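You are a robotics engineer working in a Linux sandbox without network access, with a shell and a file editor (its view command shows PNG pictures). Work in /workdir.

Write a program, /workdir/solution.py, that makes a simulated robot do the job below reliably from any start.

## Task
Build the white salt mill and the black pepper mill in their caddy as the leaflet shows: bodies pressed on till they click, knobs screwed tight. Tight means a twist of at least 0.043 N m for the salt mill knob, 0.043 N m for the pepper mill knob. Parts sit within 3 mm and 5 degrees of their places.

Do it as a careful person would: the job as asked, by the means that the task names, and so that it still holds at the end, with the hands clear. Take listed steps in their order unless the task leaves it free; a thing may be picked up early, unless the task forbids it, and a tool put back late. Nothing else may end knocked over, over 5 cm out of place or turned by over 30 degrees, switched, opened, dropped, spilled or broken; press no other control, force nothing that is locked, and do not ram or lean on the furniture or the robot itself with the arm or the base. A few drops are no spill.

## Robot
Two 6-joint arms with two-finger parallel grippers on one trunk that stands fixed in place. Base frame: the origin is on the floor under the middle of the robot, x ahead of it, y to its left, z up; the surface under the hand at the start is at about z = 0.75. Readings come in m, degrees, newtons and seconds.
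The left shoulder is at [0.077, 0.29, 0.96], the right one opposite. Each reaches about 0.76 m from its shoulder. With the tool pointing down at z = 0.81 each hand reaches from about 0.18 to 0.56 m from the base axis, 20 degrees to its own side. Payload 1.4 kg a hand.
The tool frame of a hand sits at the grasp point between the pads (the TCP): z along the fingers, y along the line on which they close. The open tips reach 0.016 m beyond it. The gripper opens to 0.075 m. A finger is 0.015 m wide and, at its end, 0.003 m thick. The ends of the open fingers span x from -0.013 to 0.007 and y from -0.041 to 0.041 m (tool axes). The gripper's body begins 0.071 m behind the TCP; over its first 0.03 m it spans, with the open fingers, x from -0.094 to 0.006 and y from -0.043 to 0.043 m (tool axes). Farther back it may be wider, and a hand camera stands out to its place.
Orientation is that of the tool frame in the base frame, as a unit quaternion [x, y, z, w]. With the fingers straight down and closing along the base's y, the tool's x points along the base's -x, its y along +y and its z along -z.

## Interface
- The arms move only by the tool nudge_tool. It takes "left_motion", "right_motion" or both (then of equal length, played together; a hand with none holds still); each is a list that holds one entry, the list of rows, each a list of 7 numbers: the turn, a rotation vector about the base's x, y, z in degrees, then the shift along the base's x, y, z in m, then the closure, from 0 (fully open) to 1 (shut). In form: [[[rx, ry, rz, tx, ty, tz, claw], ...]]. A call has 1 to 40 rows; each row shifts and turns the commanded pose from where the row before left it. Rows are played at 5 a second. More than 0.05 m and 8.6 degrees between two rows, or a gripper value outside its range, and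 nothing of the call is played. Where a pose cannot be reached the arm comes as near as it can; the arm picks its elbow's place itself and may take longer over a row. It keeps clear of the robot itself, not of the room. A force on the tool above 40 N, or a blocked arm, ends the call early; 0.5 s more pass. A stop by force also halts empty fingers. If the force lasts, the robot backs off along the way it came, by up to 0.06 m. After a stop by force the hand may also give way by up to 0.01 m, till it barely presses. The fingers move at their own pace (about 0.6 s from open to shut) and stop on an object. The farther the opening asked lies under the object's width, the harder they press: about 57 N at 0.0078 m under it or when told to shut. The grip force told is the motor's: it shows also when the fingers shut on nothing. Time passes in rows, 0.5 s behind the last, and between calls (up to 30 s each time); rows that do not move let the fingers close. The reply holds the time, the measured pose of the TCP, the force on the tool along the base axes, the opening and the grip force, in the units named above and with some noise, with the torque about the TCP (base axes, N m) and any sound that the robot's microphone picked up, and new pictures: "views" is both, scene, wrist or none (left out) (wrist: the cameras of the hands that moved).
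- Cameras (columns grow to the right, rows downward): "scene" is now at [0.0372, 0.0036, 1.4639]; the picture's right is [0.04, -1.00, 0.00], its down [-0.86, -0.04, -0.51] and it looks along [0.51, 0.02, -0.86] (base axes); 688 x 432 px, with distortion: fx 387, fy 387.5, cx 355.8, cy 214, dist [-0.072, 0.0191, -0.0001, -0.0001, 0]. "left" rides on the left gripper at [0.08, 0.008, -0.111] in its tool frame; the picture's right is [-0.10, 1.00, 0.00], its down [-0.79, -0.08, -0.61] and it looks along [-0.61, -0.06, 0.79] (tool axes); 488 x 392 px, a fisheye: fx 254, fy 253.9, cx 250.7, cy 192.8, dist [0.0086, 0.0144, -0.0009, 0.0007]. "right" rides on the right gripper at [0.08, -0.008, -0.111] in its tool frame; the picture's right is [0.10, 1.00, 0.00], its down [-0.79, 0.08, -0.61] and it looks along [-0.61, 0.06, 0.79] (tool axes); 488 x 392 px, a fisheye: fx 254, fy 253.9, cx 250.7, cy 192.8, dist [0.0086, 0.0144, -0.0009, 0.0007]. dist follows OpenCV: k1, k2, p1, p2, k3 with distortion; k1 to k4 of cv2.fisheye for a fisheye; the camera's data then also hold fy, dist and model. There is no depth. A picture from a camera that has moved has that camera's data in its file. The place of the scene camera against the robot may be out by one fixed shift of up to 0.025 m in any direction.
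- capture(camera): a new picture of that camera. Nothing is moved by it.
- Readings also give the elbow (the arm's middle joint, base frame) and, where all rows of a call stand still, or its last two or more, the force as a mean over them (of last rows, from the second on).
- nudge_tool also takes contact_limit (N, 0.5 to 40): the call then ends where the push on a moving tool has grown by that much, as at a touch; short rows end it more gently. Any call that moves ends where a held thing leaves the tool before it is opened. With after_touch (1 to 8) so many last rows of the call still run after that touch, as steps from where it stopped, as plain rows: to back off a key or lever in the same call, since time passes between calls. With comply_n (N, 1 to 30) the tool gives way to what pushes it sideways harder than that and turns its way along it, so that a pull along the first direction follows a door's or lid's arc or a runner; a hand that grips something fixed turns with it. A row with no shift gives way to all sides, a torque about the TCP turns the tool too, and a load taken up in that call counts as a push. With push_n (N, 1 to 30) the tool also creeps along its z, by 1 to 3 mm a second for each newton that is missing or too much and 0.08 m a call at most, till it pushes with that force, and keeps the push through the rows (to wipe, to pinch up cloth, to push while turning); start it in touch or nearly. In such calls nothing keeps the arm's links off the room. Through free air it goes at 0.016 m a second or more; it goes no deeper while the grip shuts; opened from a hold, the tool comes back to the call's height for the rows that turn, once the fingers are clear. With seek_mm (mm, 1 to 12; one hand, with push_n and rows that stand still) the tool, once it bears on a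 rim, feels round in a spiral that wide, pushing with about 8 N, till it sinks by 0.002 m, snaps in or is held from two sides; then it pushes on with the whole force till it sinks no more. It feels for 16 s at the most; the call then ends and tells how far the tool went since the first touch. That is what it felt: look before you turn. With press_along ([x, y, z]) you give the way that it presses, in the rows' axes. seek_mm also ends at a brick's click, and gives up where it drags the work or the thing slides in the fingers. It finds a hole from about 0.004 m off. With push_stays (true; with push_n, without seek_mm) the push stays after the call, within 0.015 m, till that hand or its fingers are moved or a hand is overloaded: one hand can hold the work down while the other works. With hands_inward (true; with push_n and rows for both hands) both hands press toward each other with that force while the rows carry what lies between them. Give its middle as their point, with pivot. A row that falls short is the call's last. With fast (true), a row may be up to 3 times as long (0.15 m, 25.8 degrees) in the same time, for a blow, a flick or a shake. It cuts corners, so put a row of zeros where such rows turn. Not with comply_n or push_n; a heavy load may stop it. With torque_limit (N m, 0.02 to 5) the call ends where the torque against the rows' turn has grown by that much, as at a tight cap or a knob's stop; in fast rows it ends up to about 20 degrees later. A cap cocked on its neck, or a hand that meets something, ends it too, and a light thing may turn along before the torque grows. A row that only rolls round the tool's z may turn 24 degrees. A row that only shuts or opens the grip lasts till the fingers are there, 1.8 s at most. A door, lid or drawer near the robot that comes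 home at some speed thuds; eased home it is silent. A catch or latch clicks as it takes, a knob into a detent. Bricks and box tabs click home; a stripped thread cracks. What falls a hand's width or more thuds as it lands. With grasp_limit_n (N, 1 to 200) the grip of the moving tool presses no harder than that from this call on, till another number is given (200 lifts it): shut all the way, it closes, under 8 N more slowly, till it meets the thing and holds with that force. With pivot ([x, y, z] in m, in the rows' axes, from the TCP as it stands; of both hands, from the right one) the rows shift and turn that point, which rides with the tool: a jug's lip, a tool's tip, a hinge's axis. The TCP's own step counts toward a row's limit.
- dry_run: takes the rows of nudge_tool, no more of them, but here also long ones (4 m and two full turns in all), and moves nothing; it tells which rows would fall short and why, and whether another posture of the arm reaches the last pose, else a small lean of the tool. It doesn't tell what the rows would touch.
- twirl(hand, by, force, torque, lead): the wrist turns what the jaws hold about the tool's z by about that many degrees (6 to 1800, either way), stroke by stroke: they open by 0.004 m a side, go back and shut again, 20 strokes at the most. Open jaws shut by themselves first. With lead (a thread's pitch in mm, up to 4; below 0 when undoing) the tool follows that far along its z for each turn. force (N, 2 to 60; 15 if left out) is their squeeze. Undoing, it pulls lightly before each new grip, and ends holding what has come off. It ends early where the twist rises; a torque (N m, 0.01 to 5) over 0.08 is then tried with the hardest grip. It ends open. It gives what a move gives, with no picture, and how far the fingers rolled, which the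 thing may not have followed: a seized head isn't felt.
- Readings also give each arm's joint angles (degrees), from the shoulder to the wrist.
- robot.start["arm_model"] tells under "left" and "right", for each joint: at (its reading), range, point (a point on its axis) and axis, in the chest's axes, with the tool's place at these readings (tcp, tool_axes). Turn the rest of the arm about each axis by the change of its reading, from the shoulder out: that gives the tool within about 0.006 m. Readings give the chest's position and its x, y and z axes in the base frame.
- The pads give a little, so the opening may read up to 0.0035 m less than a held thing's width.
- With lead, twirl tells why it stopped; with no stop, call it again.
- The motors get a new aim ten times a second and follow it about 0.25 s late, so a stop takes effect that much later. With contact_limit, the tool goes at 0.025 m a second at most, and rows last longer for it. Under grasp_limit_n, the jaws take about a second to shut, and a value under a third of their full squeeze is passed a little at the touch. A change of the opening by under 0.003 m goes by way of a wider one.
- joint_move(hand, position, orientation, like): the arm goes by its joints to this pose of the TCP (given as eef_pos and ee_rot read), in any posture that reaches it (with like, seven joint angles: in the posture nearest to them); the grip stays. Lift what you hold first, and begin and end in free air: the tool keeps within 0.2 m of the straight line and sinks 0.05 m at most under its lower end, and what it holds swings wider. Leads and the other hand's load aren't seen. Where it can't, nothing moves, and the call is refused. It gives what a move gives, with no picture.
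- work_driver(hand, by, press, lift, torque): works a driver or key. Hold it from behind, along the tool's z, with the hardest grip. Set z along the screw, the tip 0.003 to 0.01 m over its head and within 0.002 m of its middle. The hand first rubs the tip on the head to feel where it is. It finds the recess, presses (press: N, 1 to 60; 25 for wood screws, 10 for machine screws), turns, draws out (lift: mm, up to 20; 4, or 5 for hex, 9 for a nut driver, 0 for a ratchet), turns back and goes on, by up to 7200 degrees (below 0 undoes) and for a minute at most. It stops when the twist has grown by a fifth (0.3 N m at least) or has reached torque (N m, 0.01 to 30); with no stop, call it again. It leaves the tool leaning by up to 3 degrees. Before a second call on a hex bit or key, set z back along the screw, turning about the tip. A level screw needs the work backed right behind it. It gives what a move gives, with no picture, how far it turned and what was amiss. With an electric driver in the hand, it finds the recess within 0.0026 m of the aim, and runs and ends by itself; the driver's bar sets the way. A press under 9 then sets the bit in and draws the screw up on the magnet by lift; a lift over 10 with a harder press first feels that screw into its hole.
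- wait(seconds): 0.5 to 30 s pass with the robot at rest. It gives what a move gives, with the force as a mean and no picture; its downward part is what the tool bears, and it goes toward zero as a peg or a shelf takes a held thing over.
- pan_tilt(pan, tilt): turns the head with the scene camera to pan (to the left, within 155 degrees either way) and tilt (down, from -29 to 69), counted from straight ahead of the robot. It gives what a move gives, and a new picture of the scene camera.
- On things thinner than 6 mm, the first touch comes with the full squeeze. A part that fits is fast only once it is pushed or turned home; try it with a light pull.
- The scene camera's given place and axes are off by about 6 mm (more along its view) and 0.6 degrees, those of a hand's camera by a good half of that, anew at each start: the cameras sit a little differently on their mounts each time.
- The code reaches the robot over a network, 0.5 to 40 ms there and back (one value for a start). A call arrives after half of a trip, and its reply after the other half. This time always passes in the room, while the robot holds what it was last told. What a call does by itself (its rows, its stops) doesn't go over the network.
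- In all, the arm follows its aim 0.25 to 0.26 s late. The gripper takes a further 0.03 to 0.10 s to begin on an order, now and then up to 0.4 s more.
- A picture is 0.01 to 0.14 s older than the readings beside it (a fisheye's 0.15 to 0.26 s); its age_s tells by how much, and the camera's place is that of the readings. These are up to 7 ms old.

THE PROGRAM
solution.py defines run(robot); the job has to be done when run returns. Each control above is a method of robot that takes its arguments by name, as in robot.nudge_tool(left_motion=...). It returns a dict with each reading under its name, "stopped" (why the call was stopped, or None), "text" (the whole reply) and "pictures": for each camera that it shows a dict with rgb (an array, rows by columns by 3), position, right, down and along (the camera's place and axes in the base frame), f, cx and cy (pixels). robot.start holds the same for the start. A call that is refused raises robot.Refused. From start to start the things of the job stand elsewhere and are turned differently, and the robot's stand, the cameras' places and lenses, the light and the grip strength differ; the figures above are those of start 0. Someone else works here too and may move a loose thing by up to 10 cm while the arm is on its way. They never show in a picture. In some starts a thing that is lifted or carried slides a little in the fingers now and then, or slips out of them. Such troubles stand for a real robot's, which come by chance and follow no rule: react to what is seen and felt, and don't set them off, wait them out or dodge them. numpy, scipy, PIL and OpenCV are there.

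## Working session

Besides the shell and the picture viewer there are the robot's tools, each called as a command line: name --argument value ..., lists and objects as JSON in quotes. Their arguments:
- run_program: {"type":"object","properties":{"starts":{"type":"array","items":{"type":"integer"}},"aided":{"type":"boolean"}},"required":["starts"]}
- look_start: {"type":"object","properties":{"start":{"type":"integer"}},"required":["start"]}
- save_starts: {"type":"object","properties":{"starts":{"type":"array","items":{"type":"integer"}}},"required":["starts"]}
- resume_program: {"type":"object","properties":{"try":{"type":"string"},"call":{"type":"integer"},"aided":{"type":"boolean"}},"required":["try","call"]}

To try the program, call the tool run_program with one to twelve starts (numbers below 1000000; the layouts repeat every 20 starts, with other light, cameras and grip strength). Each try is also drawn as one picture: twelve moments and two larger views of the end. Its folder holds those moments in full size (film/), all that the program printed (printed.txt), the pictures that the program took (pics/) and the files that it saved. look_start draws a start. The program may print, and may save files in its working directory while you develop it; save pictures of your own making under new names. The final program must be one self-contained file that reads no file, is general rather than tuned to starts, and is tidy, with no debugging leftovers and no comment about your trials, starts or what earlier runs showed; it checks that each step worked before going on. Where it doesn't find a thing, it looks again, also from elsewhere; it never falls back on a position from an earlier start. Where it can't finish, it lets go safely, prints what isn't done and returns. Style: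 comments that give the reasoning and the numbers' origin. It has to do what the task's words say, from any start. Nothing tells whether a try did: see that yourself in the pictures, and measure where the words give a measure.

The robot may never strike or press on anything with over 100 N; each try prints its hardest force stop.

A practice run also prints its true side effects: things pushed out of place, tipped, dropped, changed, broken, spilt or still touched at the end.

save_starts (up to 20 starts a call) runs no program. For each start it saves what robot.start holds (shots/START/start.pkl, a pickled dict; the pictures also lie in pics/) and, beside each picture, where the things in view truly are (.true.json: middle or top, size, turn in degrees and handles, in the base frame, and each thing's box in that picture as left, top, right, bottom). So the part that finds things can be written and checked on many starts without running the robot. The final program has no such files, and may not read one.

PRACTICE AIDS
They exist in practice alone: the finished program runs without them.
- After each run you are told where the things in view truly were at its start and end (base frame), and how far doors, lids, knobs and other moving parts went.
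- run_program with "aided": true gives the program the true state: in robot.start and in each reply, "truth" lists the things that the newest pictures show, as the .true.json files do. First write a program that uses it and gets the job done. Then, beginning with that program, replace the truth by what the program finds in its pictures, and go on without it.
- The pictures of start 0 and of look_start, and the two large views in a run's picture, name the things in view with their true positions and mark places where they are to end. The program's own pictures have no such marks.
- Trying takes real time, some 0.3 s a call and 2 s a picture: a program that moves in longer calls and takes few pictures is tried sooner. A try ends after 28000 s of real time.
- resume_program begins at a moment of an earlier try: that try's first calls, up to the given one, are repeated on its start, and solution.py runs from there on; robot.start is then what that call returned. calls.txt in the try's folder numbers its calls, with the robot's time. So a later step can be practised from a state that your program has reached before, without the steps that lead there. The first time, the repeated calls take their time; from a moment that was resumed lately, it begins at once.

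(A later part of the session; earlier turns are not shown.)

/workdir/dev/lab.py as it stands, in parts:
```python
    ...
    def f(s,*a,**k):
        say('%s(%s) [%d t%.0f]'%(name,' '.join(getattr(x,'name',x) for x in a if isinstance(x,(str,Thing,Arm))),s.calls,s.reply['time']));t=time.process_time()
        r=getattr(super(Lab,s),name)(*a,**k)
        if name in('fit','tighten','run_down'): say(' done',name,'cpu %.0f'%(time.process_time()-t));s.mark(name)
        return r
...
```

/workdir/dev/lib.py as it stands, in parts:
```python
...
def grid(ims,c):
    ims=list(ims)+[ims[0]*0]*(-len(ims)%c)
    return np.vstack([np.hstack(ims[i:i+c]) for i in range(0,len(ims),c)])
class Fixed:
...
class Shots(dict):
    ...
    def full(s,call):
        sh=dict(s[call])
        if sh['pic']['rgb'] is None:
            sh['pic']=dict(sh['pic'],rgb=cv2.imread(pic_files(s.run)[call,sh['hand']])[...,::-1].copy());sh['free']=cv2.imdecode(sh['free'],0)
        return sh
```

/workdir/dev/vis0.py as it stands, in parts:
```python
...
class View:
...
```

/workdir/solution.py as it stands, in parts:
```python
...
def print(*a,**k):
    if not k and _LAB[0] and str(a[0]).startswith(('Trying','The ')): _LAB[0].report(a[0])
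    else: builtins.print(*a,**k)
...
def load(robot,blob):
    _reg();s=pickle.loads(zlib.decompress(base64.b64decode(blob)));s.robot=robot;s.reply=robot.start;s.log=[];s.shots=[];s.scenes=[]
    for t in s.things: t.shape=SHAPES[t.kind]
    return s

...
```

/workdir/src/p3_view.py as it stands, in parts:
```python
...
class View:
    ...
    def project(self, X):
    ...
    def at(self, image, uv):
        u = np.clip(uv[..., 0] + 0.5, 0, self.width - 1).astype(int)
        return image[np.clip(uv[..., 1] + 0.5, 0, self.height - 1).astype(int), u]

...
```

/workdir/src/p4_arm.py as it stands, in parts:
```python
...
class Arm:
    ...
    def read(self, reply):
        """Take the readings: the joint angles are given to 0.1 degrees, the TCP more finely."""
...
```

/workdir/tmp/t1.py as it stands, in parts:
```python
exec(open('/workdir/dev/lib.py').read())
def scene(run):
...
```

run_program --starts '[120,121,122,123,124,125,126]' --aided true

```text
start 120: the program ran to its end; ended at 383 s after 151 calls; force stops 0; side effects: none; picture: runs/030_start120/film.png
truly, at the start (base frame, m): mill caddy middle [0.483, 0.021, 0.759], turned -98.0 degrees; salt mill foot middle [0.351, 0.374, 0.759], turned 117.0 degrees; salt grinder shaft middle [0.602, 0.116, 0.819], turned -85.0 degrees; salt grinder ring middle [0.374, 0.208, 0.757], turned 6.0 degrees; mill spring middle [0.466, 0.304, 0.758], turned -174.0 degrees; salt mill head middle [0.481, 0.174, 0.767], turned 67.0 degrees; pepper mill foot middle [0.404, -0.304, 0.759], turned -149.0 degrees; pepper grinder shaft middle [0.608, 0.056, 0.819], turned -85.0 degrees; pepper grinder ring middle [0.493, -0.244, 0.757], turned -154.0 degrees; mill spring middle [0.558, -0.175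, 0.758], turned 142.0 degrees; pepper mill head middle [0.27, -0.086, 0.767], turned 156.0 degrees; salt mill body middle [0.324, 0.127, 0.794], turned -174.0 degrees; salt mill knob middle [0.503, 0.381, 0.758], turned -170.0 degrees; pepper mill body middle [0.57, -0.123, 0.794], turned 95.0 degrees; pepper mill knob middle [0.483, -0.132, 0.758], turned 139.0 degrees; shaft holder middle [0.605, 0.086, 0.756], turned -85.0 degrees
truly, at the end (base frame, m): mill caddy middle [0.483, 0.021, 0.759], turned -98.0 degrees; salt mill foot middle [0.351, 0.374, 0.759], turned 117.0 degrees; salt grinder shaft middle [0.618, 0.106, 0.82], turned -91.0 degrees; salt grinder ring middle [0.375, 0.208, 0.757], turned 6.0 degrees; mill spring middle [0.516, 0.246, 0.758], turned -173.0 degrees; salt mill head middle [0.454, 0.301, 0.767], turned -49.0 degrees; pepper mill foot middle [0.45, -0.133, 0.76], turned -136.0 degrees; pepper grinder shaft middle [0.545, 0.011, 0.772], turned -49.0 degrees; pepper grinder ring middle [0.519, -0.158, 0.757], turned -143.0 degrees; mill spring middle [0.545, -0.177, 0.758], turned 141.0 degrees; pepper mill head middle [0.369, -0.001, 0.767], turned -106.0 degrees; salt mill body middle [0.351, 0.147, 0.775], turned -143.0 degrees; salt mill knob middle [0.545, 0.294, 0.758], turned -176.0 degrees; pepper mill body middle [0.542, -0.081, 0.794], turned 100.0 degrees; pepper mill knob middle [0.507, -0.13, 0.758], turned 108.0 degrees; juicer jug middle [0.504, -0.523, 0.78], turned -174.0 degrees
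Both mills are built, and their knobs are tight.

start 121: the program ran to its end; ended at 395 s after 156 calls; force stops 0; side effects: none; picture: runs/030_start121/film.png
truly, at the start (base frame, m): mill caddy middle [0.34, -0.107, 0.759], turned 167.0 degrees; salt mill foot middle [0.49, -0.027, 0.759], turned -98.0 degrees; salt grinder shaft middle [0.601, -0.163, 0.819], turned -107.0 degrees; salt grinder ring middle [0.37, 0.253, 0.757], turned -171.0 degrees; mill spring middle [0.383, -0.014, 0.758], turned -125.0 degrees; salt mill head middle [0.593, 0.054, 0.767], turned 131.0 degrees; pepper mill foot middle [0.363, -0.42, 0.759], turned -158.0 degrees; pepper grinder shaft middle [0.583, -0.22, 0.819], turned -107.0 degrees; pepper grinder ring middle [0.57, -0.051, 0.757], turned 27.0 degrees; mill spring middle [0.389, -0.212, 0.758], turned -160.0 degrees; pepper mill head middle [0.484, -0.355, 0.767], turned 155.0 degrees; salt mill body middle [0.475, 0.333, 0.794], turned -19.0 degrees; salt mill knob middle [0.659, 0.179, 0.758], turned -106.0 degrees; pepper mill body middle [0.486, -0.267, 0.794], turned -77.0 degrees; shaft holder middle [0.592, -0.191, 0.756], turned -107.0 degrees
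truly, at the end (base frame, m): mill caddy middle [0.34, -0.107, 0.759], turned 167.0 degrees; salt mill foot middle [0.451, -0.057, 0.766], turned -102.0 degrees; salt grinder shaft middle [0.6, -0.163, 0.819], turned -106.0 degrees; salt grinder ring middle [0.393, 0.228, 0.757], turned -175.0 degrees; mill spring middle [0.349, -0.046, 0.758], turned -127.0 degrees; salt mill head middle [0.561, -0.154, 0.771], turned 168.0 degrees; pepper mill foot middle [0.371, -0.271, 0.759], turned -131.0 degrees; pepper grinder shaft middle [0.606, -0.223, 0.819], turned -92.0 degrees; pepper grinder ring middle [0.467, -0.093, 0.757], turned -78.0 degrees; mill spring middle [0.394, -0.189, 0.758], turned -153.0 degrees; pepper mill head middle [0.496, -0.36, 0.767], turned -122.0 degrees; salt mill body middle [0.455, 0.111, 0.775], turned -94.0 degrees; salt mill knob middle [0.657, 0.18, 0.758], turned -106.0 degrees; pepper mill body middle [0.67, -0.486, 0.775], turned 110.0 degrees; pepper mill knob middle [0.446, -0.228, 0.758], turned 40.0 degrees
SETBACK 117 Trying to drop the pepper shaft: the fingers didn't close on the pepper shaft.
SETBACK 129 Trying to drop the pepper shaft: the fingers didn't close on the pepper shaft.
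Both mills are built, and their knobs are tight.

start 122: the program ran to its end; ended at 371 s after 146 calls; force stops 0; side effects: none; picture: runs/030_start122/film.png
truly, at the start (base frame, m): mill caddy middle [0.493, -0.043, 0.759], turned -92.0 degrees; salt mill foot middle [0.535, 0.314, 0.759], turned -156.0 degrees; salt grinder shaft middle [0.609, 0.099, 0.819], turned -77.0 degrees; salt grinder ring middle [0.372, 0.391, 0.757], turned 4.0 degrees; mill spring middle [0.485, 0.14, 0.758], turned 82.0 degrees; salt mill head middle [0.328, 0.1, 0.767], turned -28.0 degrees; pepper mill foot middle [0.487, -0.236, 0.759], turned 139.0 degrees; pepper grinder shaft middle [0.622, 0.04, 0.819], turned -77.0 degrees; pepper grinder ring middle [0.407, -0.339, 0.757], turned 103.0 degrees; pepper mill head middle [0.649, -0.104, 0.767], turned 175.0 degrees; salt mill body middle [0.447, 0.319, 0.794], turned 58.0 degrees; pepper mill body middle [0.337, -0.002, 0.794], turned -5.0 degrees; pepper mill knob middle [0.387, -0.131, 0.758], turned -97.0 degrees; shaft holder middle [0.615, 0.069, 0.756], turned -77.0 degrees
truly, at the end (base frame, m): mill caddy middle [0.493, -0.043, 0.759], turned -92.0 degrees; salt mill foot middle [0.533, 0.315, 0.759], turned -156.0 degrees; salt grinder shaft middle [0.519, 0.06, 0.765], turned -59.0 degrees; salt grinder ring middle [0.422, 0.406, 0.757], turned 4.0 degrees; mill spring middle [0.484, 0.141, 0.758], turned 81.0 degrees; salt mill head middle [0.397, -0.008, 0.767], turned -48.0 degrees; pepper mill foot middle [0.486, -0.236, 0.759], turned 139.0 degrees; pepper grinder shaft middle [0.622, 0.04, 0.819], turned -71.0 degrees; pepper grinder ring middle [0.442, -0.314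, 0.757], turned 108.0 degrees; mill spring middle [0.648, -0.298, 0.758], turned 44.0 degrees; pepper mill head middle [0.551, -0.125, 0.769], turned 73.0 degrees; salt mill body middle [0.386, 0.294, 0.775], turned 115.0 degrees; salt mill knob middle [0.563, 0.146, 0.758], turned -21.0 degrees; pepper mill body middle [0.299, -0.055, 0.775], turned -36.0 degrees; pepper mill knob middle [0.404, -0.123, 0.758], turned -97.0 degrees; juicer jug middle [0.504, -0.523, 0.78], turned -174.0 degrees
Both mills are built, and their knobs are tight.

start 123: the program ran to its end; ended at 422 s after 172 calls; force stops 0; side effects: none; picture: runs/030_start123/film.png
truly, at the start (base frame, m): mill caddy middle [0.553, -0.242, 0.759], turned -169.0 degrees; salt mill foot middle [0.557, 0.29, 0.759], turned 177.0 degrees; salt grinder shaft middle [0.488, -0.002, 0.819], turned -96.0 degrees; salt grinder ring middle [0.611, 0.176, 0.757], turned 111.0 degrees; mill spring middle [0.598, 0.08, 0.758], turned -75.0 degrees; salt mill head middle [0.372, 0.019, 0.767], turned 129.0 degrees; pepper mill foot middle [0.309, -0.133, 0.759], turned -108.0 degrees; pepper grinder shaft middle [0.482, -0.061, 0.819], turned -96.0 degrees; pepper grinder ring middle [0.395, -0.254, 0.757], turned -99.0 degrees; mill spring middle [0.507, -0.158, 0.758], turned -58.0 degrees; pepper mill head middle [0.407, 0.131, 0.767], turned 76.0 degrees; salt mill body middle [0.392, -0.08, 0.794], turned 176.0 degrees; salt mill knob middle [0.523, 0.161, 0.758], turned -135.0 degrees; pepper mill body middle [0.475, -0.371, 0.794], turned 23.0 degrees; pepper mill knob middle [0.562, -0.332, 0.758], turned -13.0 degrees; shaft holder middle [0.485, -0.032, 0.756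], turned -96.0 degrees
truly, at the end (base frame, m): mill caddy middle [0.553, -0.242, 0.759], turned -169.0 degrees; salt mill foot middle [0.433, 0.017, 0.759], turned 134.0 degrees; salt grinder shaft middle [0.418, -0.078, 0.757], turned -12.0 degrees; salt grinder ring middle [0.294, 0.139, 0.757], turned 88.0 degrees; mill spring middle [0.597, 0.077, 0.758], turned -75.0 degrees; salt mill head middle [0.369, 0.015, 0.767], turned 129.0 degrees; pepper mill foot middle [0.313, -0.13, 0.759], turned -108.0 degrees; pepper grinder shaft middle [0.516, -0.194, 0.769], turned 101.0 degrees; pepper grinder ring middle [0.464, -0.257, 0.765], turned -80.0 degrees; mill spring middle [0.525, -0.224, 0.776], turned -61.0 degrees; pepper mill head middle [0.454, 0.072, 0.767], turned -52.0 degrees; salt mill body middle [0.388, -0.081, 0.794], turned 175.0 degrees; salt mill knob middle [0.493, 0.096, 0.758], turned -137.0 degrees; pepper mill body middle [0.437, -0.314, 0.775], turned 52.0 degrees; pepper mill knob middle [0.514, -0.302, 0.76], turned 20.0 degrees
Both mills are built, and their knobs are tight.

start 124: the program ran to its end; ended at 377 s after 142 calls; force stops 0; side effects: none; picture: runs/030_start124/film.png
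truly, at the start (base frame, m): mill caddy middle [0.356, -0.012, 0.759], turned 177.0 degrees; salt mill foot middle [0.504, 0.215, 0.759], turned 128.0 degrees; salt grinder shaft middle [0.525, 0.117, 0.819], turned -87.0 degrees; salt grinder ring middle [0.695, 0.358, 0.757], turned -3.0 degrees; mill spring middle [0.425, 0.164, 0.758], turned 1.0 degrees; salt mill head middle [0.615, 0.033, 0.767], turned 9.0 degrees; pepper mill foot middle [0.384, -0.246, 0.759], turned -7.0 degrees; pepper grinder shaft middle [0.528, 0.057, 0.819], turned -87.0 degrees; pepper grinder ring middle [0.586, -0.246, 0.757], turned -12.0 degrees; mill spring middle [0.703, -0.303, 0.758], turned -147.0 degrees; pepper mill head middle [0.531, -0.154, 0.767], turned 16.0 degrees; salt mill body middle [0.516, 0.319, 0.794], turned -105.0 degrees; salt mill knob middle [0.405, 0.124, 0.758], turned -29.0 degrees; pepper mill body middle [0.53, -0.034, 0.794], turned 167.0 degrees; pepper mill knob middle [0.502, -0.241, 0.758], turned 51.0 degrees; shaft holder middle [0.527, 0.087, 0.756], turned -87.0 degrees
truly, at the end (base frame, m): mill caddy middle [0.356, -0.012, 0.759], turned 177.0 degrees; salt mill foot middle [0.503, 0.216, 0.759], turned 129.0 degrees; salt grinder shaft middle [0.525, 0.117, 0.819], turned -87.0 degrees; salt grinder ring middle [0.633, 0.295, 0.757], turned -5.0 degrees; mill spring middle [0.428, 0.086, 0.758], turned -31.0 degrees; salt mill head middle [0.651, 0.096, 0.767], turned -82.0 degrees; pepper mill foot middle [0.388, -0.184, 0.759], turned 0.0 degrees; pepper grinder shaft middle [0.296, -0.054, 0.771], turned 152.0 degrees; pepper grinder ring middle [0.506, -0.114, 0.757], turned 3.0 degrees; mill spring middle [0.656, -0.193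, 0.758], turned -137.0 degrees; pepper mill head middle [0.479, -0.203, 0.767], turned 28.0 degrees; salt mill body middle [0.447, 0.327, 0.775], turned -97.0 degrees; salt mill knob middle [0.405, 0.124, 0.758], turned -29.0 degrees; pepper mill body middle [0.432, -0.006, 0.812], turned 174.0 degrees; pepper mill knob middle [0.542, -0.384, 0.758], turned 110.0 degrees; juicer jug middle [0.504, -0.523, 0.78], turned -174.0 degrees
SETBACK 104 Trying to drop the salt shaft: no grip brings the salt shaft to its mill.
SETBACK 107 Trying to drop the salt shaft: no grip brings the salt shaft to its mill.
Both mills are built, and their knobs are tight.

start 125: the program ran to its end; ended at 400 s after 159 calls; force stops 0; side effects: none; picture: runs/030_start125/film.png
truly, at the start (base frame, m): mill caddy middle [0.488, -0.098, 0.759], turned -3.0 degrees; salt mill foot middle [0.577, 0.204, 0.759], turned -87.0 degrees; salt grinder shaft middle [0.648, 0.073, 0.819], turned -78.0 degrees; salt grinder ring middle [0.335, 0.251, 0.757], turned -48.0 degrees; mill spring middle [0.502, 0.104, 0.758], turned -36.0 degrees; salt mill head middle [0.533, 0.046, 0.767], turned 30.0 degrees; pepper mill foot middle [0.535, -0.276, 0.759], turned -101.0 degrees; pepper grinder shaft middle [0.66, 0.014, 0.819], turned -78.0 degrees; pepper grinder ring middle [0.577, -0.184, 0.757], turned 103.0 degrees; mill spring middle [0.627, -0.199, 0.758], turned -125.0 degrees; pepper mill head middle [0.305, -0.201, 0.767], turned -164.0 degrees; salt mill body middle [0.377, 0.039, 0.794], turned 107.0 degrees; salt mill knob middle [0.326, 0.159, 0.758], turned 30.0 degrees; pepper mill body middle [0.734, -0.287, 0.794], turned -25.0 degrees; pepper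 mill knob middle [0.407, -0.323, 0.758], turned -172.0 degrees
truly, at the end (base frame, m): mill caddy middle [0.488, -0.098, 0.759], turned -3.0 degrees; salt mill foot middle [0.576, 0.204, 0.759], turned -87.0 degrees; salt grinder shaft middle [0.58, 0.094, 0.817], turned -80.0 degrees; salt grinder ring middle [0.455, 0.074, 0.757], turned -79.0 degrees; mill spring middle [0.511, 0.096, 0.758], turned -36.0 degrees; salt mill head middle [0.392, 0.011, 0.767], turned 36.0 degrees; pepper mill foot middle [0.535, -0.261, 0.759], turned -94.0 degrees; pepper grinder shaft middle [0.542, -0.033, 0.762], turned -60.0 degrees; pepper grinder ring middle [0.53, -0.157, 0.763], turned 76.0 degrees; mill spring middle [0.625, -0.197, 0.758], turned -121.0 degrees; pepper mill head middle [0.449, -0.195, 0.767], turned 178.0 degrees; salt mill body middle [0.366, 0.122, 0.775], turned -168.0 degrees; salt mill knob middle [0.319, 0.147, 0.758], turned 30.0 degrees; pepper mill body middle [0.72, -0.282, 0.794], turned -2.0 degrees; pepper mill knob middle [0.5, -0.24, 0.758], turned -163.0 degrees
SETBACK 53 Trying to drop the pepper ring: something near the pepper ring has been moved.
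Both mills are built, and their knobs are tight.

start 126: the program ran to its end; ended at 358 s after 145 calls; force stops 0; side effects: none; picture: runs/030_start126/film.png
truly, at the start (base frame, m): mill caddy middle [0.434, 0.102, 0.759], turned 0.0 degrees; salt mill foot middle [0.678, 0.198, 0.759], turned -154.0 degrees; salt grinder shaft middle [0.663, 0.083, 0.819], turned -80.0 degrees; salt grinder ring middle [0.588, 0.284, 0.757], turned -179.0 degrees; mill spring middle [0.559, 0.188, 0.758], turned -167.0 degrees; salt mill head middle [0.457, 0.292, 0.767], turned -74.0 degrees; pepper mill foot middle [0.495, -0.215, 0.759], turned 32.0 degrees; pepper grinder shaft middle [0.674, 0.024, 0.819], turned -80.0 degrees; pepper grinder ring middle [0.637, -0.061, 0.757], turned -35.0 degrees; mill spring middle [0.435, -0.11, 0.758], turned 160.0 degrees; pepper mill head middle [0.664, -0.186, 0.767], turned 143.0 degrees; salt mill body middle [0.633, 0.395, 0.794], turned -63.0 degrees; salt mill knob middle [0.485, 0.378, 0.758], turned -129.0 degrees; pepper mill body middle [0.543, -0.062, 0.794], turned -97.0 degrees; pepper mill knob middle [0.52, 0.027, 0.758], turned -62.0 degrees; juicer jug middle [0.554, -0.473, 0.78], turned -174.0 degrees
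truly, at the end (base frame, m): mill caddy middle [0.434, 0.102, 0.759], turned 0.0 degrees; salt mill foot middle [0.678, 0.202, 0.759], turned -152.0 degrees; salt grinder shaft middle [0.483, 0.033, 0.757], turned -66.0 degrees; salt grinder ring middle [0.53, 0.19, 0.757], turned 168.0 degrees; mill spring middle [0.558, 0.189, 0.758], turned -173.0 degrees; salt mill head middle [0.475, 0.296, 0.767], turned 159.0 degrees; pepper mill foot middle [0.493, -0.215, 0.759], turned 32.0 degrees; pepper grinder shaft middle [0.674, 0.024, 0.819], turned -80.0 degrees; pepper grinder ring middle [0.631, -0.063, 0.757], turned -35.0 degrees; mill spring middle [0.367, 0.046, 0.758], turned 179.0 degrees; pepper mill head middle [0.687, -0.138, 0.767], turned -17.0 degrees; salt mill body middle [0.486, 0.126, 0.789], turned -20.0 degrees; salt mill knob middle [0.484, 0.378, 0.758], turned -129.0 degrees; pepper mill body middle [0.539, -0.06, 0.794], turned -97.0 degrees; pepper mill knob middle [0.52, 0.026, 0.758], turned -62.0 degrees; juicer jug middle [0.554, -0.473, 0.78], turned -174.0 degrees
SETBACK 117 Trying to drop the pepper shaft: no grip brings the pepper shaft to its mill.
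SETBACK 121 Trying to drop the pepper shaft: no grip brings the pepper shaft to its mill.
Both mills are built, and their knobs are tight.
```

```bash
cd /workdir; cp tmp/v29/solution.py solution.py; cat > dev/drops.py <<'E'
import pickle,glob,re,numpy as np
rows=[]
for run in sorted(glob.glob('runs/030_*')):
    L=pickle.load(open(run+'/log.pkl','rb'));last={}
    for r in L:
        for t in r.get('truth',[]): last[t['name']]=t
    springs=[t for t in L[-1]['truth'] if 'spring' in t['name']]
    for l in open(run+'/log.txt'):
        if l.startswith('DROP'):
            w=l.split();n=[k for k in last if k.startswith(w[1]) and k.endswith(w[2])]
            p=np.array(re.findall(r'[-\d.]+',l.split('from')[1]),float)/1000
            t=last[n[0]] if n else min(springs,key=lambda t:np.linalg.norm(t['centre']-p))
            rows.append((w[2],run[-3:],w[1],'z',int(w[8]),'lean',w[10],'tilt',t['tilt'],'cz',t['centre'][2],t['centre'][:2],'yaw',t['yaw'],t['size']))
for r in sorted(rows,key=lambda r:(r[0],r[4])): print(*r)
E
python3 dev/drops.py
```

```text
body 125 pepper z 27 lean 55 tilt 0 cz 0.794 [0.72, -0.282] yaw -2.0 [0.052, 0.052, 0.088]
body 124 salt z 32 lean 24 tilt 91 cz 0.775 [0.447, 0.327] yaw -97.0 [0.052, 0.052, 0.088]
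body 126 pepper z 32 lean 35 tilt 0 cz 0.794 [0.539, -0.06] yaw -97.0 [0.052, 0.052, 0.088]
body 122 salt z 34 lean 30 tilt 91 cz 0.775 [0.386, 0.294] yaw 115.0 [0.052, 0.052, 0.088]
body 122 pepper z 34 lean 19 tilt 91 cz 0.775 [0.299, -0.055] yaw -36.0 [0.052, 0.052, 0.088]
body 123 salt z 34 lean 35 tilt 0 cz 0.794 [0.388, -0.081] yaw 175.0 [0.052, 0.052, 0.088]
body 125 salt z 34 lean 21 tilt 91 cz 0.775 [0.366, 0.122] yaw -168.0 [0.052, 0.052, 0.088]
body 123 pepper z 40 lean 19 tilt 91 cz 0.775 [0.437, -0.314] yaw 52.0 [0.052, 0.052, 0.088]
body 121 pepper z 71 lean 4 tilt 91 cz 0.775 [0.67, -0.486] yaw 110.0 [0.052, 0.052, 0.088]
body 120 pepper z 82 lean 25 tilt 0 cz 0.794 [0.542, -0.081] yaw 100.0 [0.052, 0.052, 0.088]
body 121 salt z 83 lean 30 tilt 91 cz 0.775 [0.455, 0.111] yaw -94.0 [0.052, 0.052, 0.088]
body 120 salt z 86 lean 24 tilt 91 cz 0.775 [0.351, 0.147] yaw -143.0 [0.052, 0.052, 0.088]
body 124 pepper z 93 lean 25 tilt 0 cz 0.812 [0.432, -0.006] yaw 174.0 [0.052, 0.052, 0.088]
body 126 salt z 120 lean 29 tilt 96 cz 0.789 [0.486, 0.126] yaw -20.0 [0.052, 0.052, 0.088]
foot 124 pepper z 27 lean 0 tilt 0 cz 0.759 [0.388, -0.184] yaw 0.0 [0.052, 0.052, 0.019]
foot 122 salt z 33 lean 15 tilt 0 cz 0.759 [0.533, 0.315] yaw -156.0 [0.052, 0.052, 0.019]
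foot 125 pepper z 33 lean 15 tilt 0 cz 0.759 [0.535, -0.261] yaw -94.0 [0.052, 0.052, 0.019]
foot 122 pepper z 34 lean 10 tilt 0 cz 0.759 [0.486, -0.236] yaw 139.0 [0.052, 0.052, 0.019]
foot 124 salt z 34 lean 15 tilt 0 cz 0.759 [0.503, 0.216] yaw 129.0 [0.052, 0.052, 0.019]
foot 126 pepper z 34 lean 25 tilt 0 cz 0.759 [0.493, -0.215] yaw 32.0 [0.052, 0.052, 0.019]
foot 120 salt z 35 lean 10 tilt 0 cz 0.759 [0.351, 0.374] yaw 117.0 [0.052, 0.052, 0.019]
foot 125 salt z 35 lean 20 tilt 0 cz 0.759 [0.576, 0.204] yaw -87.0 [0.052, 0.052, 0.019]
foot 126 salt z 36 lean 40 tilt 0 cz 0.759 [0.678, 0.202] yaw -152.0 [0.052, 0.052, 0.019]
foot 123 pepper z 60 lean 15 tilt 0 cz 0.759 [0.313, -0.13] yaw -108.0 [0.052, 0.052, 0.019]
foot 121 salt z 74 lean 10 tilt 17 cz 0.766 [0.451, -0.057] yaw -102.0 [0.052, 0.052, 0.019]
foot 121 pepper z 76 lean 0 tilt 0 cz 0.759 [0.371, -0.271] yaw -131.0 [0.052, 0.052, 0.019]
foot 120 pepper z 98 lean 10 tilt 0 cz 0.76 [0.45, -0.133] yaw -136.0 [0.052, 0.052, 0.019]
foot 123 salt z 160 lean 25 tilt 0 cz 0.759 [0.433, 0.017] yaw 134.0 [0.052, 0.052, 0.019]
head 121 pepper z 34 lean -5 tilt 0 cz 0.767 [0.496, -0.36] yaw -122.0 [0.048, 0.048, 0.034]
head 123 pepper z 34 lean 21 tilt 180 cz 0.767 [0.454, 0.072] yaw -52.0 [0.048, 0.048, 0.034]
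head 126 salt z 34 lean 6 tilt 0 cz 0.767 [0.475, 0.296] yaw 159.0 [0.048, 0.048, 0.034]
head 123 salt z 35 lean 31 tilt 0 cz 0.767 [0.369, 0.015] yaw 129.0 [0.048, 0.048, 0.034]
head 124 salt z 76 lean 49 tilt 180 cz 0.767 [0.651, 0.096] yaw -82.0 [0.048, 0.048, 0.034]
head 120 salt z 77 lean 21 tilt 180 cz 0.767 [0.454, 0.301] yaw -49.0 [0.048, 0.048, 0.034]
head 125 salt z 85 lean 31 tilt 0 cz 0.767 [0.392, 0.011] yaw 36.0 [0.048, 0.048, 0.034]
head 124 pepper z 89 lean 10 tilt 180 cz 0.767 [0.479, -0.203] yaw 28.0 [0.048, 0.048, 0.034]
head 120 pepper z 93 lean 21 tilt 0 cz 0.767 [0.369, -0.001] yaw -106.0 [0.048, 0.048, 0.034]
head 121 salt z 95 lean 31 tilt 35 cz 0.771 [0.561, -0.154] yaw 168.0 [0.048, 0.048, 0.034]
head 122 pepper z 97 lean 36 tilt 156 cz 0.769 [0.551, -0.125] yaw 73.0 [0.048, 0.048, 0.034]
head 125 pepper z 100 lean 25 tilt 180 cz 0.767 [0.449, -0.195] yaw 178.0 [0.048, 0.048, 0.034]
head 126 pepper z 102 lean 36 tilt 180 cz 0.767 [0.687, -0.138] yaw -17.0 [0.048, 0.048, 0.034]
head 122 salt z 124 lean 25 tilt 180 cz 0.767 [0.397, -0.008] yaw -48.0 [0.048, 0.048, 0.034]
knob 121 salt z 32 lean 36 tilt 0 cz 0.758 [0.657, 0.18] yaw -106.0 [0.02, 0.02, 0.017]
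knob 120 pepper z 33 lean 21 tilt 0 cz 0.758 [0.507, -0.13] yaw 108.0 [0.02, 0.02, 0.017]
knob 124 salt z 33 lean 21 tilt 0 cz 0.758 [0.405, 0.124] yaw -29.0 [0.02, 0.02, 0.017]
knob 124 pepper z 34 lean 6 tilt 0 cz 0.758 [0.542, -0.384] yaw 110.0 [0.02, 0.02, 0.017]
knob 126 salt z 34 lean 6 tilt 0 cz 0.758 [0.484, 0.378] yaw -129.0 [0.02, 0.02, 0.017]
knob 122 pepper z 35 lean 15 tilt 0 cz 0.758 [0.404, -0.123] yaw -97.0 [0.02, 0.02, 0.017]
knob 126 pepper z 35 lean 20 tilt 0 cz 0.758 [0.52, 0.026] yaw -62.0 [0.02, 0.02, 0.017]
knob 120 salt z 44 lean 20 tilt 0 cz 0.758 [0.545, 0.294] yaw -176.0 [0.02, 0.02, 0.017]
knob 125 salt z 62 lean 22 tilt 0 cz 0.758 [0.319, 0.147] yaw 30.0 [0.02, 0.02, 0.017]
knob 122 salt z 64 lean 26 tilt 0 cz 0.758 [0.563, 0.146] yaw -21.0 [0.02, 0.02, 0.017]
knob 125 pepper z 74 lean 26 tilt 0 cz 0.758 [0.5, -0.24] yaw -163.0 [0.02, 0.02, 0.017]
knob 123 pepper z 131 lean 11 tilt 88 cz 0.76 [0.514, -0.302] yaw 20.0 [0.02, 0.02, 0.017]
knob 123 salt z 143 lean 46 tilt 0 cz 0.758 [0.493, 0.096] yaw -137.0 [0.02, 0.02, 0.017]
knob 121 pepper z 148 lean 11 tilt 0 cz 0.758 [0.446, -0.228] yaw 40.0 [0.02, 0.02, 0.017]
ring 123 salt z 32 lean 25 tilt 0 cz 0.757 [0.294, 0.139] yaw 88.0 [0.037, 0.037, 0.014]
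ring 126 pepper z 32 lean 42 tilt 0 cz 0.757 [0.631, -0.063] yaw -35.0 [0.037, 0.037, 0.014]
ring 122 pepper z 33 lean 14 tilt 0 cz 0.757 [0.442, -0.314] yaw 108.0 [0.037, 0.037, 0.014]
ring 120 salt z 34 lean 19 tilt 0 cz 0.757 [0.375, 0.208] yaw 6.0 [0.037, 0.037, 0.014]
ring 121 salt z 37 lean 24 tilt 0 cz 0.757 [0.393, 0.228] yaw -175.0 [0.037, 0.037, 0.014]
ring 124 pepper z 70 lean 20 tilt 0 cz 0.757 [0.506, -0.114] yaw 3.0 [0.037, 0.037, 0.014]
ring 123 pepper z 73 lean 10 tilt 47 cz 0.765 [0.464, -0.257] yaw -80.0 [0.037, 0.037, 0.014]
ring 122 salt z 83 lean 25 tilt 0 cz 0.757 [0.422, 0.406] yaw 4.0 [0.037, 0.037, 0.014]
ring 126 salt z 88 lean 15 tilt 0 cz 0.757 [0.53, 0.19] yaw 168.0 [0.037, 0.037, 0.014]
ring 121 pepper z 93 lean 25 tilt 180 cz 0.757 [0.467, -0.093] yaw -78.0 [0.037, 0.037, 0.014]
ring 125 pepper z 93 lean 30 tilt 29 cz 0.763 [0.53, -0.157] yaw 76.0 [0.037, 0.037, 0.014]
ring 125 salt z 95 lean 30 tilt 0 cz 0.757 [0.455, 0.074] yaw -79.0 [0.037, 0.037, 0.014]
ring 120 pepper z 105 lean 20 tilt 0 cz 0.757 [0.519, -0.158] yaw -143.0 [0.037, 0.037, 0.014]
ring 124 salt z 161 lean 51 tilt 0 cz 0.757 [0.633, 0.295] yaw -5.0 [0.037, 0.037, 0.014]
shaft 123 pepper z 31 lean 10 tilt 82 cz 0.769 [0.516, -0.194] yaw 101.0 [0.022, 0.022, 0.134]
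shaft 120 pepper z 34 lean 35 tilt 91 cz 0.772 [0.545, 0.011] yaw -49.0 [0.022, 0.022, 0.134]
shaft 120 salt z 36 lean 34 tilt 17 cz 0.82 [0.618, 0.106] yaw -91.0 [0.022, 0.022, 0.134]
shaft 122 pepper z 39 lean 39 tilt 0 cz 0.819 [0.622, 0.04] yaw -71.0 [0.022, 0.022, 0.134]
shaft 121 salt z 41 lean 24 tilt 0 cz 0.819 [0.6, -0.163] yaw -106.0 [0.022, 0.022, 0.134]
shaft 122 salt z 65 lean 30 tilt 86 cz 0.765 [0.519, 0.06] yaw -59.0 [0.022, 0.022, 0.134]
shaft 125 pepper z 75 lean 49 tilt 89 cz 0.762 [0.542, -0.033] yaw -60.0 [0.022, 0.022, 0.134]
shaft 126 salt z 105 lean 49 tilt 94 cz 0.757 [0.483, 0.033] yaw -66.0 [0.022, 0.022, 0.134]
shaft 125 salt z 111 lean 39 tilt 0 cz 0.817 [0.58, 0.094] yaw -80.0 [0.022, 0.022, 0.134]
shaft 123 salt z 137 lean 37 tilt 94 cz 0.757 [0.418, -0.078] yaw -12.0 [0.022, 0.022, 0.134]
shaft 124 pepper z 221 lean 34 tilt 91 cz 0.771 [0.296, -0.054] yaw 152.0 [0.022, 0.022, 0.134]
spring 120 pepper z 32 lean 25 tilt 0 cz 0.758 [0.516, 0.246] yaw -173.0 [0.013, 0.013, 0.016]
spring 125 pepper z 35 lean 31 tilt 0 cz 0.758 [0.625, -0.197] yaw -121.0 [0.013, 0.013, 0.016]
spring 126 pepper z 35 lean 10 tilt 0 cz 0.758 [0.558, 0.189] yaw -173.0 [0.013, 0.013, 0.016]
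spring 123 salt z 36 lean 47 tilt 0 cz 0.758 [0.597, 0.077] yaw -75.0 [0.013, 0.013, 0.016]
spring 122 salt z 37 lean 25 tilt 0 cz 0.758 [0.648, -0.298] yaw 44.0 [0.013, 0.013, 0.016]
spring 122 pepper z 39 lean 30 tilt 0 cz 0.758 [0.484, 0.141] yaw 81.0 [0.013, 0.013, 0.016]
spring 121 salt z 59 lean 14 tilt 0 cz 0.758 [0.394, -0.189] yaw -153.0 [0.013, 0.013, 0.016]
spring 120 salt z 69 lean 36 tilt 0 cz 0.758 [0.545, -0.177] yaw 141.0 [0.013, 0.013, 0.016]
spring 124 pepper z 83 lean 45 tilt 0 cz 0.758 [0.656, -0.193] yaw -137.0 [0.013, 0.013, 0.016]
spring 125 salt z 100 lean 30 tilt 0 cz 0.758 [0.511, 0.096] yaw -36.0 [0.013, 0.013, 0.016]
spring 123 pepper z 101 lean 9 tilt 0 cz 0.776 [0.525, -0.224] yaw -61.0 [0.013, 0.013, 0.016]
spring 121 pepper z 104 lean 1 tilt 0 cz 0.758 [0.349, -0.046] yaw -127.0 [0.013, 0.013, 0.016]
spring 124 salt z 109 lean 15 tilt 0 cz 0.758 [0.428, 0.086] yaw -31.0 [0.013, 0.013, 0.016]
spring 126 salt z 164 lean 20 tilt 0 cz 0.758 [0.367, 0.046] yaw 179.0 [0.013, 0.013, 0.016]
```

```bash
cd /workdir; export OMP_NUM_THREADS=1; cat > dev/fallen0.py <<'E'
exec(open('/workdir/dev/lib.py').read())
tiles=[]
for st in sys.argv[2:]:
    S=Shots('030_start'+st);calls=sorted(S)[-18:]
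    T=S[calls[-1]]['truth']
    for n,t in T.items():
        if t['tilt']>10 and n.split()[-1] in sys.argv[1]:
            best=[]
            for c in calls:
                sh=S[c];v=View(dict(sh['pic'],rgb=np.zeros((392,488,3),np.uint8)),Fixed(*sh['cam']));v.free=cv2.imdecode(sh['free'],0)
                uv=v.project(np.array(t['centre']))
                if v.at(v.free,uv+np.array([[0,0],[20,0],[-20,0],[0,20],[0,-20]])).all(): best.append((np.linalg.norm(v.p-t['centre']),c,uv[0]))
            for d,c,uv in sorted(best)[:2]:
                im=cv2.getRectSubPix(S.full(c)['pic']['rgb'][...,::-1].copy(),(128,128),tuple(map(float,uv)));im=cv2.resize(im,None,fx=1.6,fy=1.6,interpolation=cv2.INTER_CUBIC)
                cv2.putText(im,f"{st} {n} {t['tilt']} d{d*100:.0f}",(2,12),0,.4,(0,255,255),1);tiles.append(im)
cv2.imwrite('tmp/f.png',grid(tiles,8))
E
python3 dev/fallen0.py head,shaft,ring,knob 120 121 122 123 124 125 126
```

```text
(no output)
```

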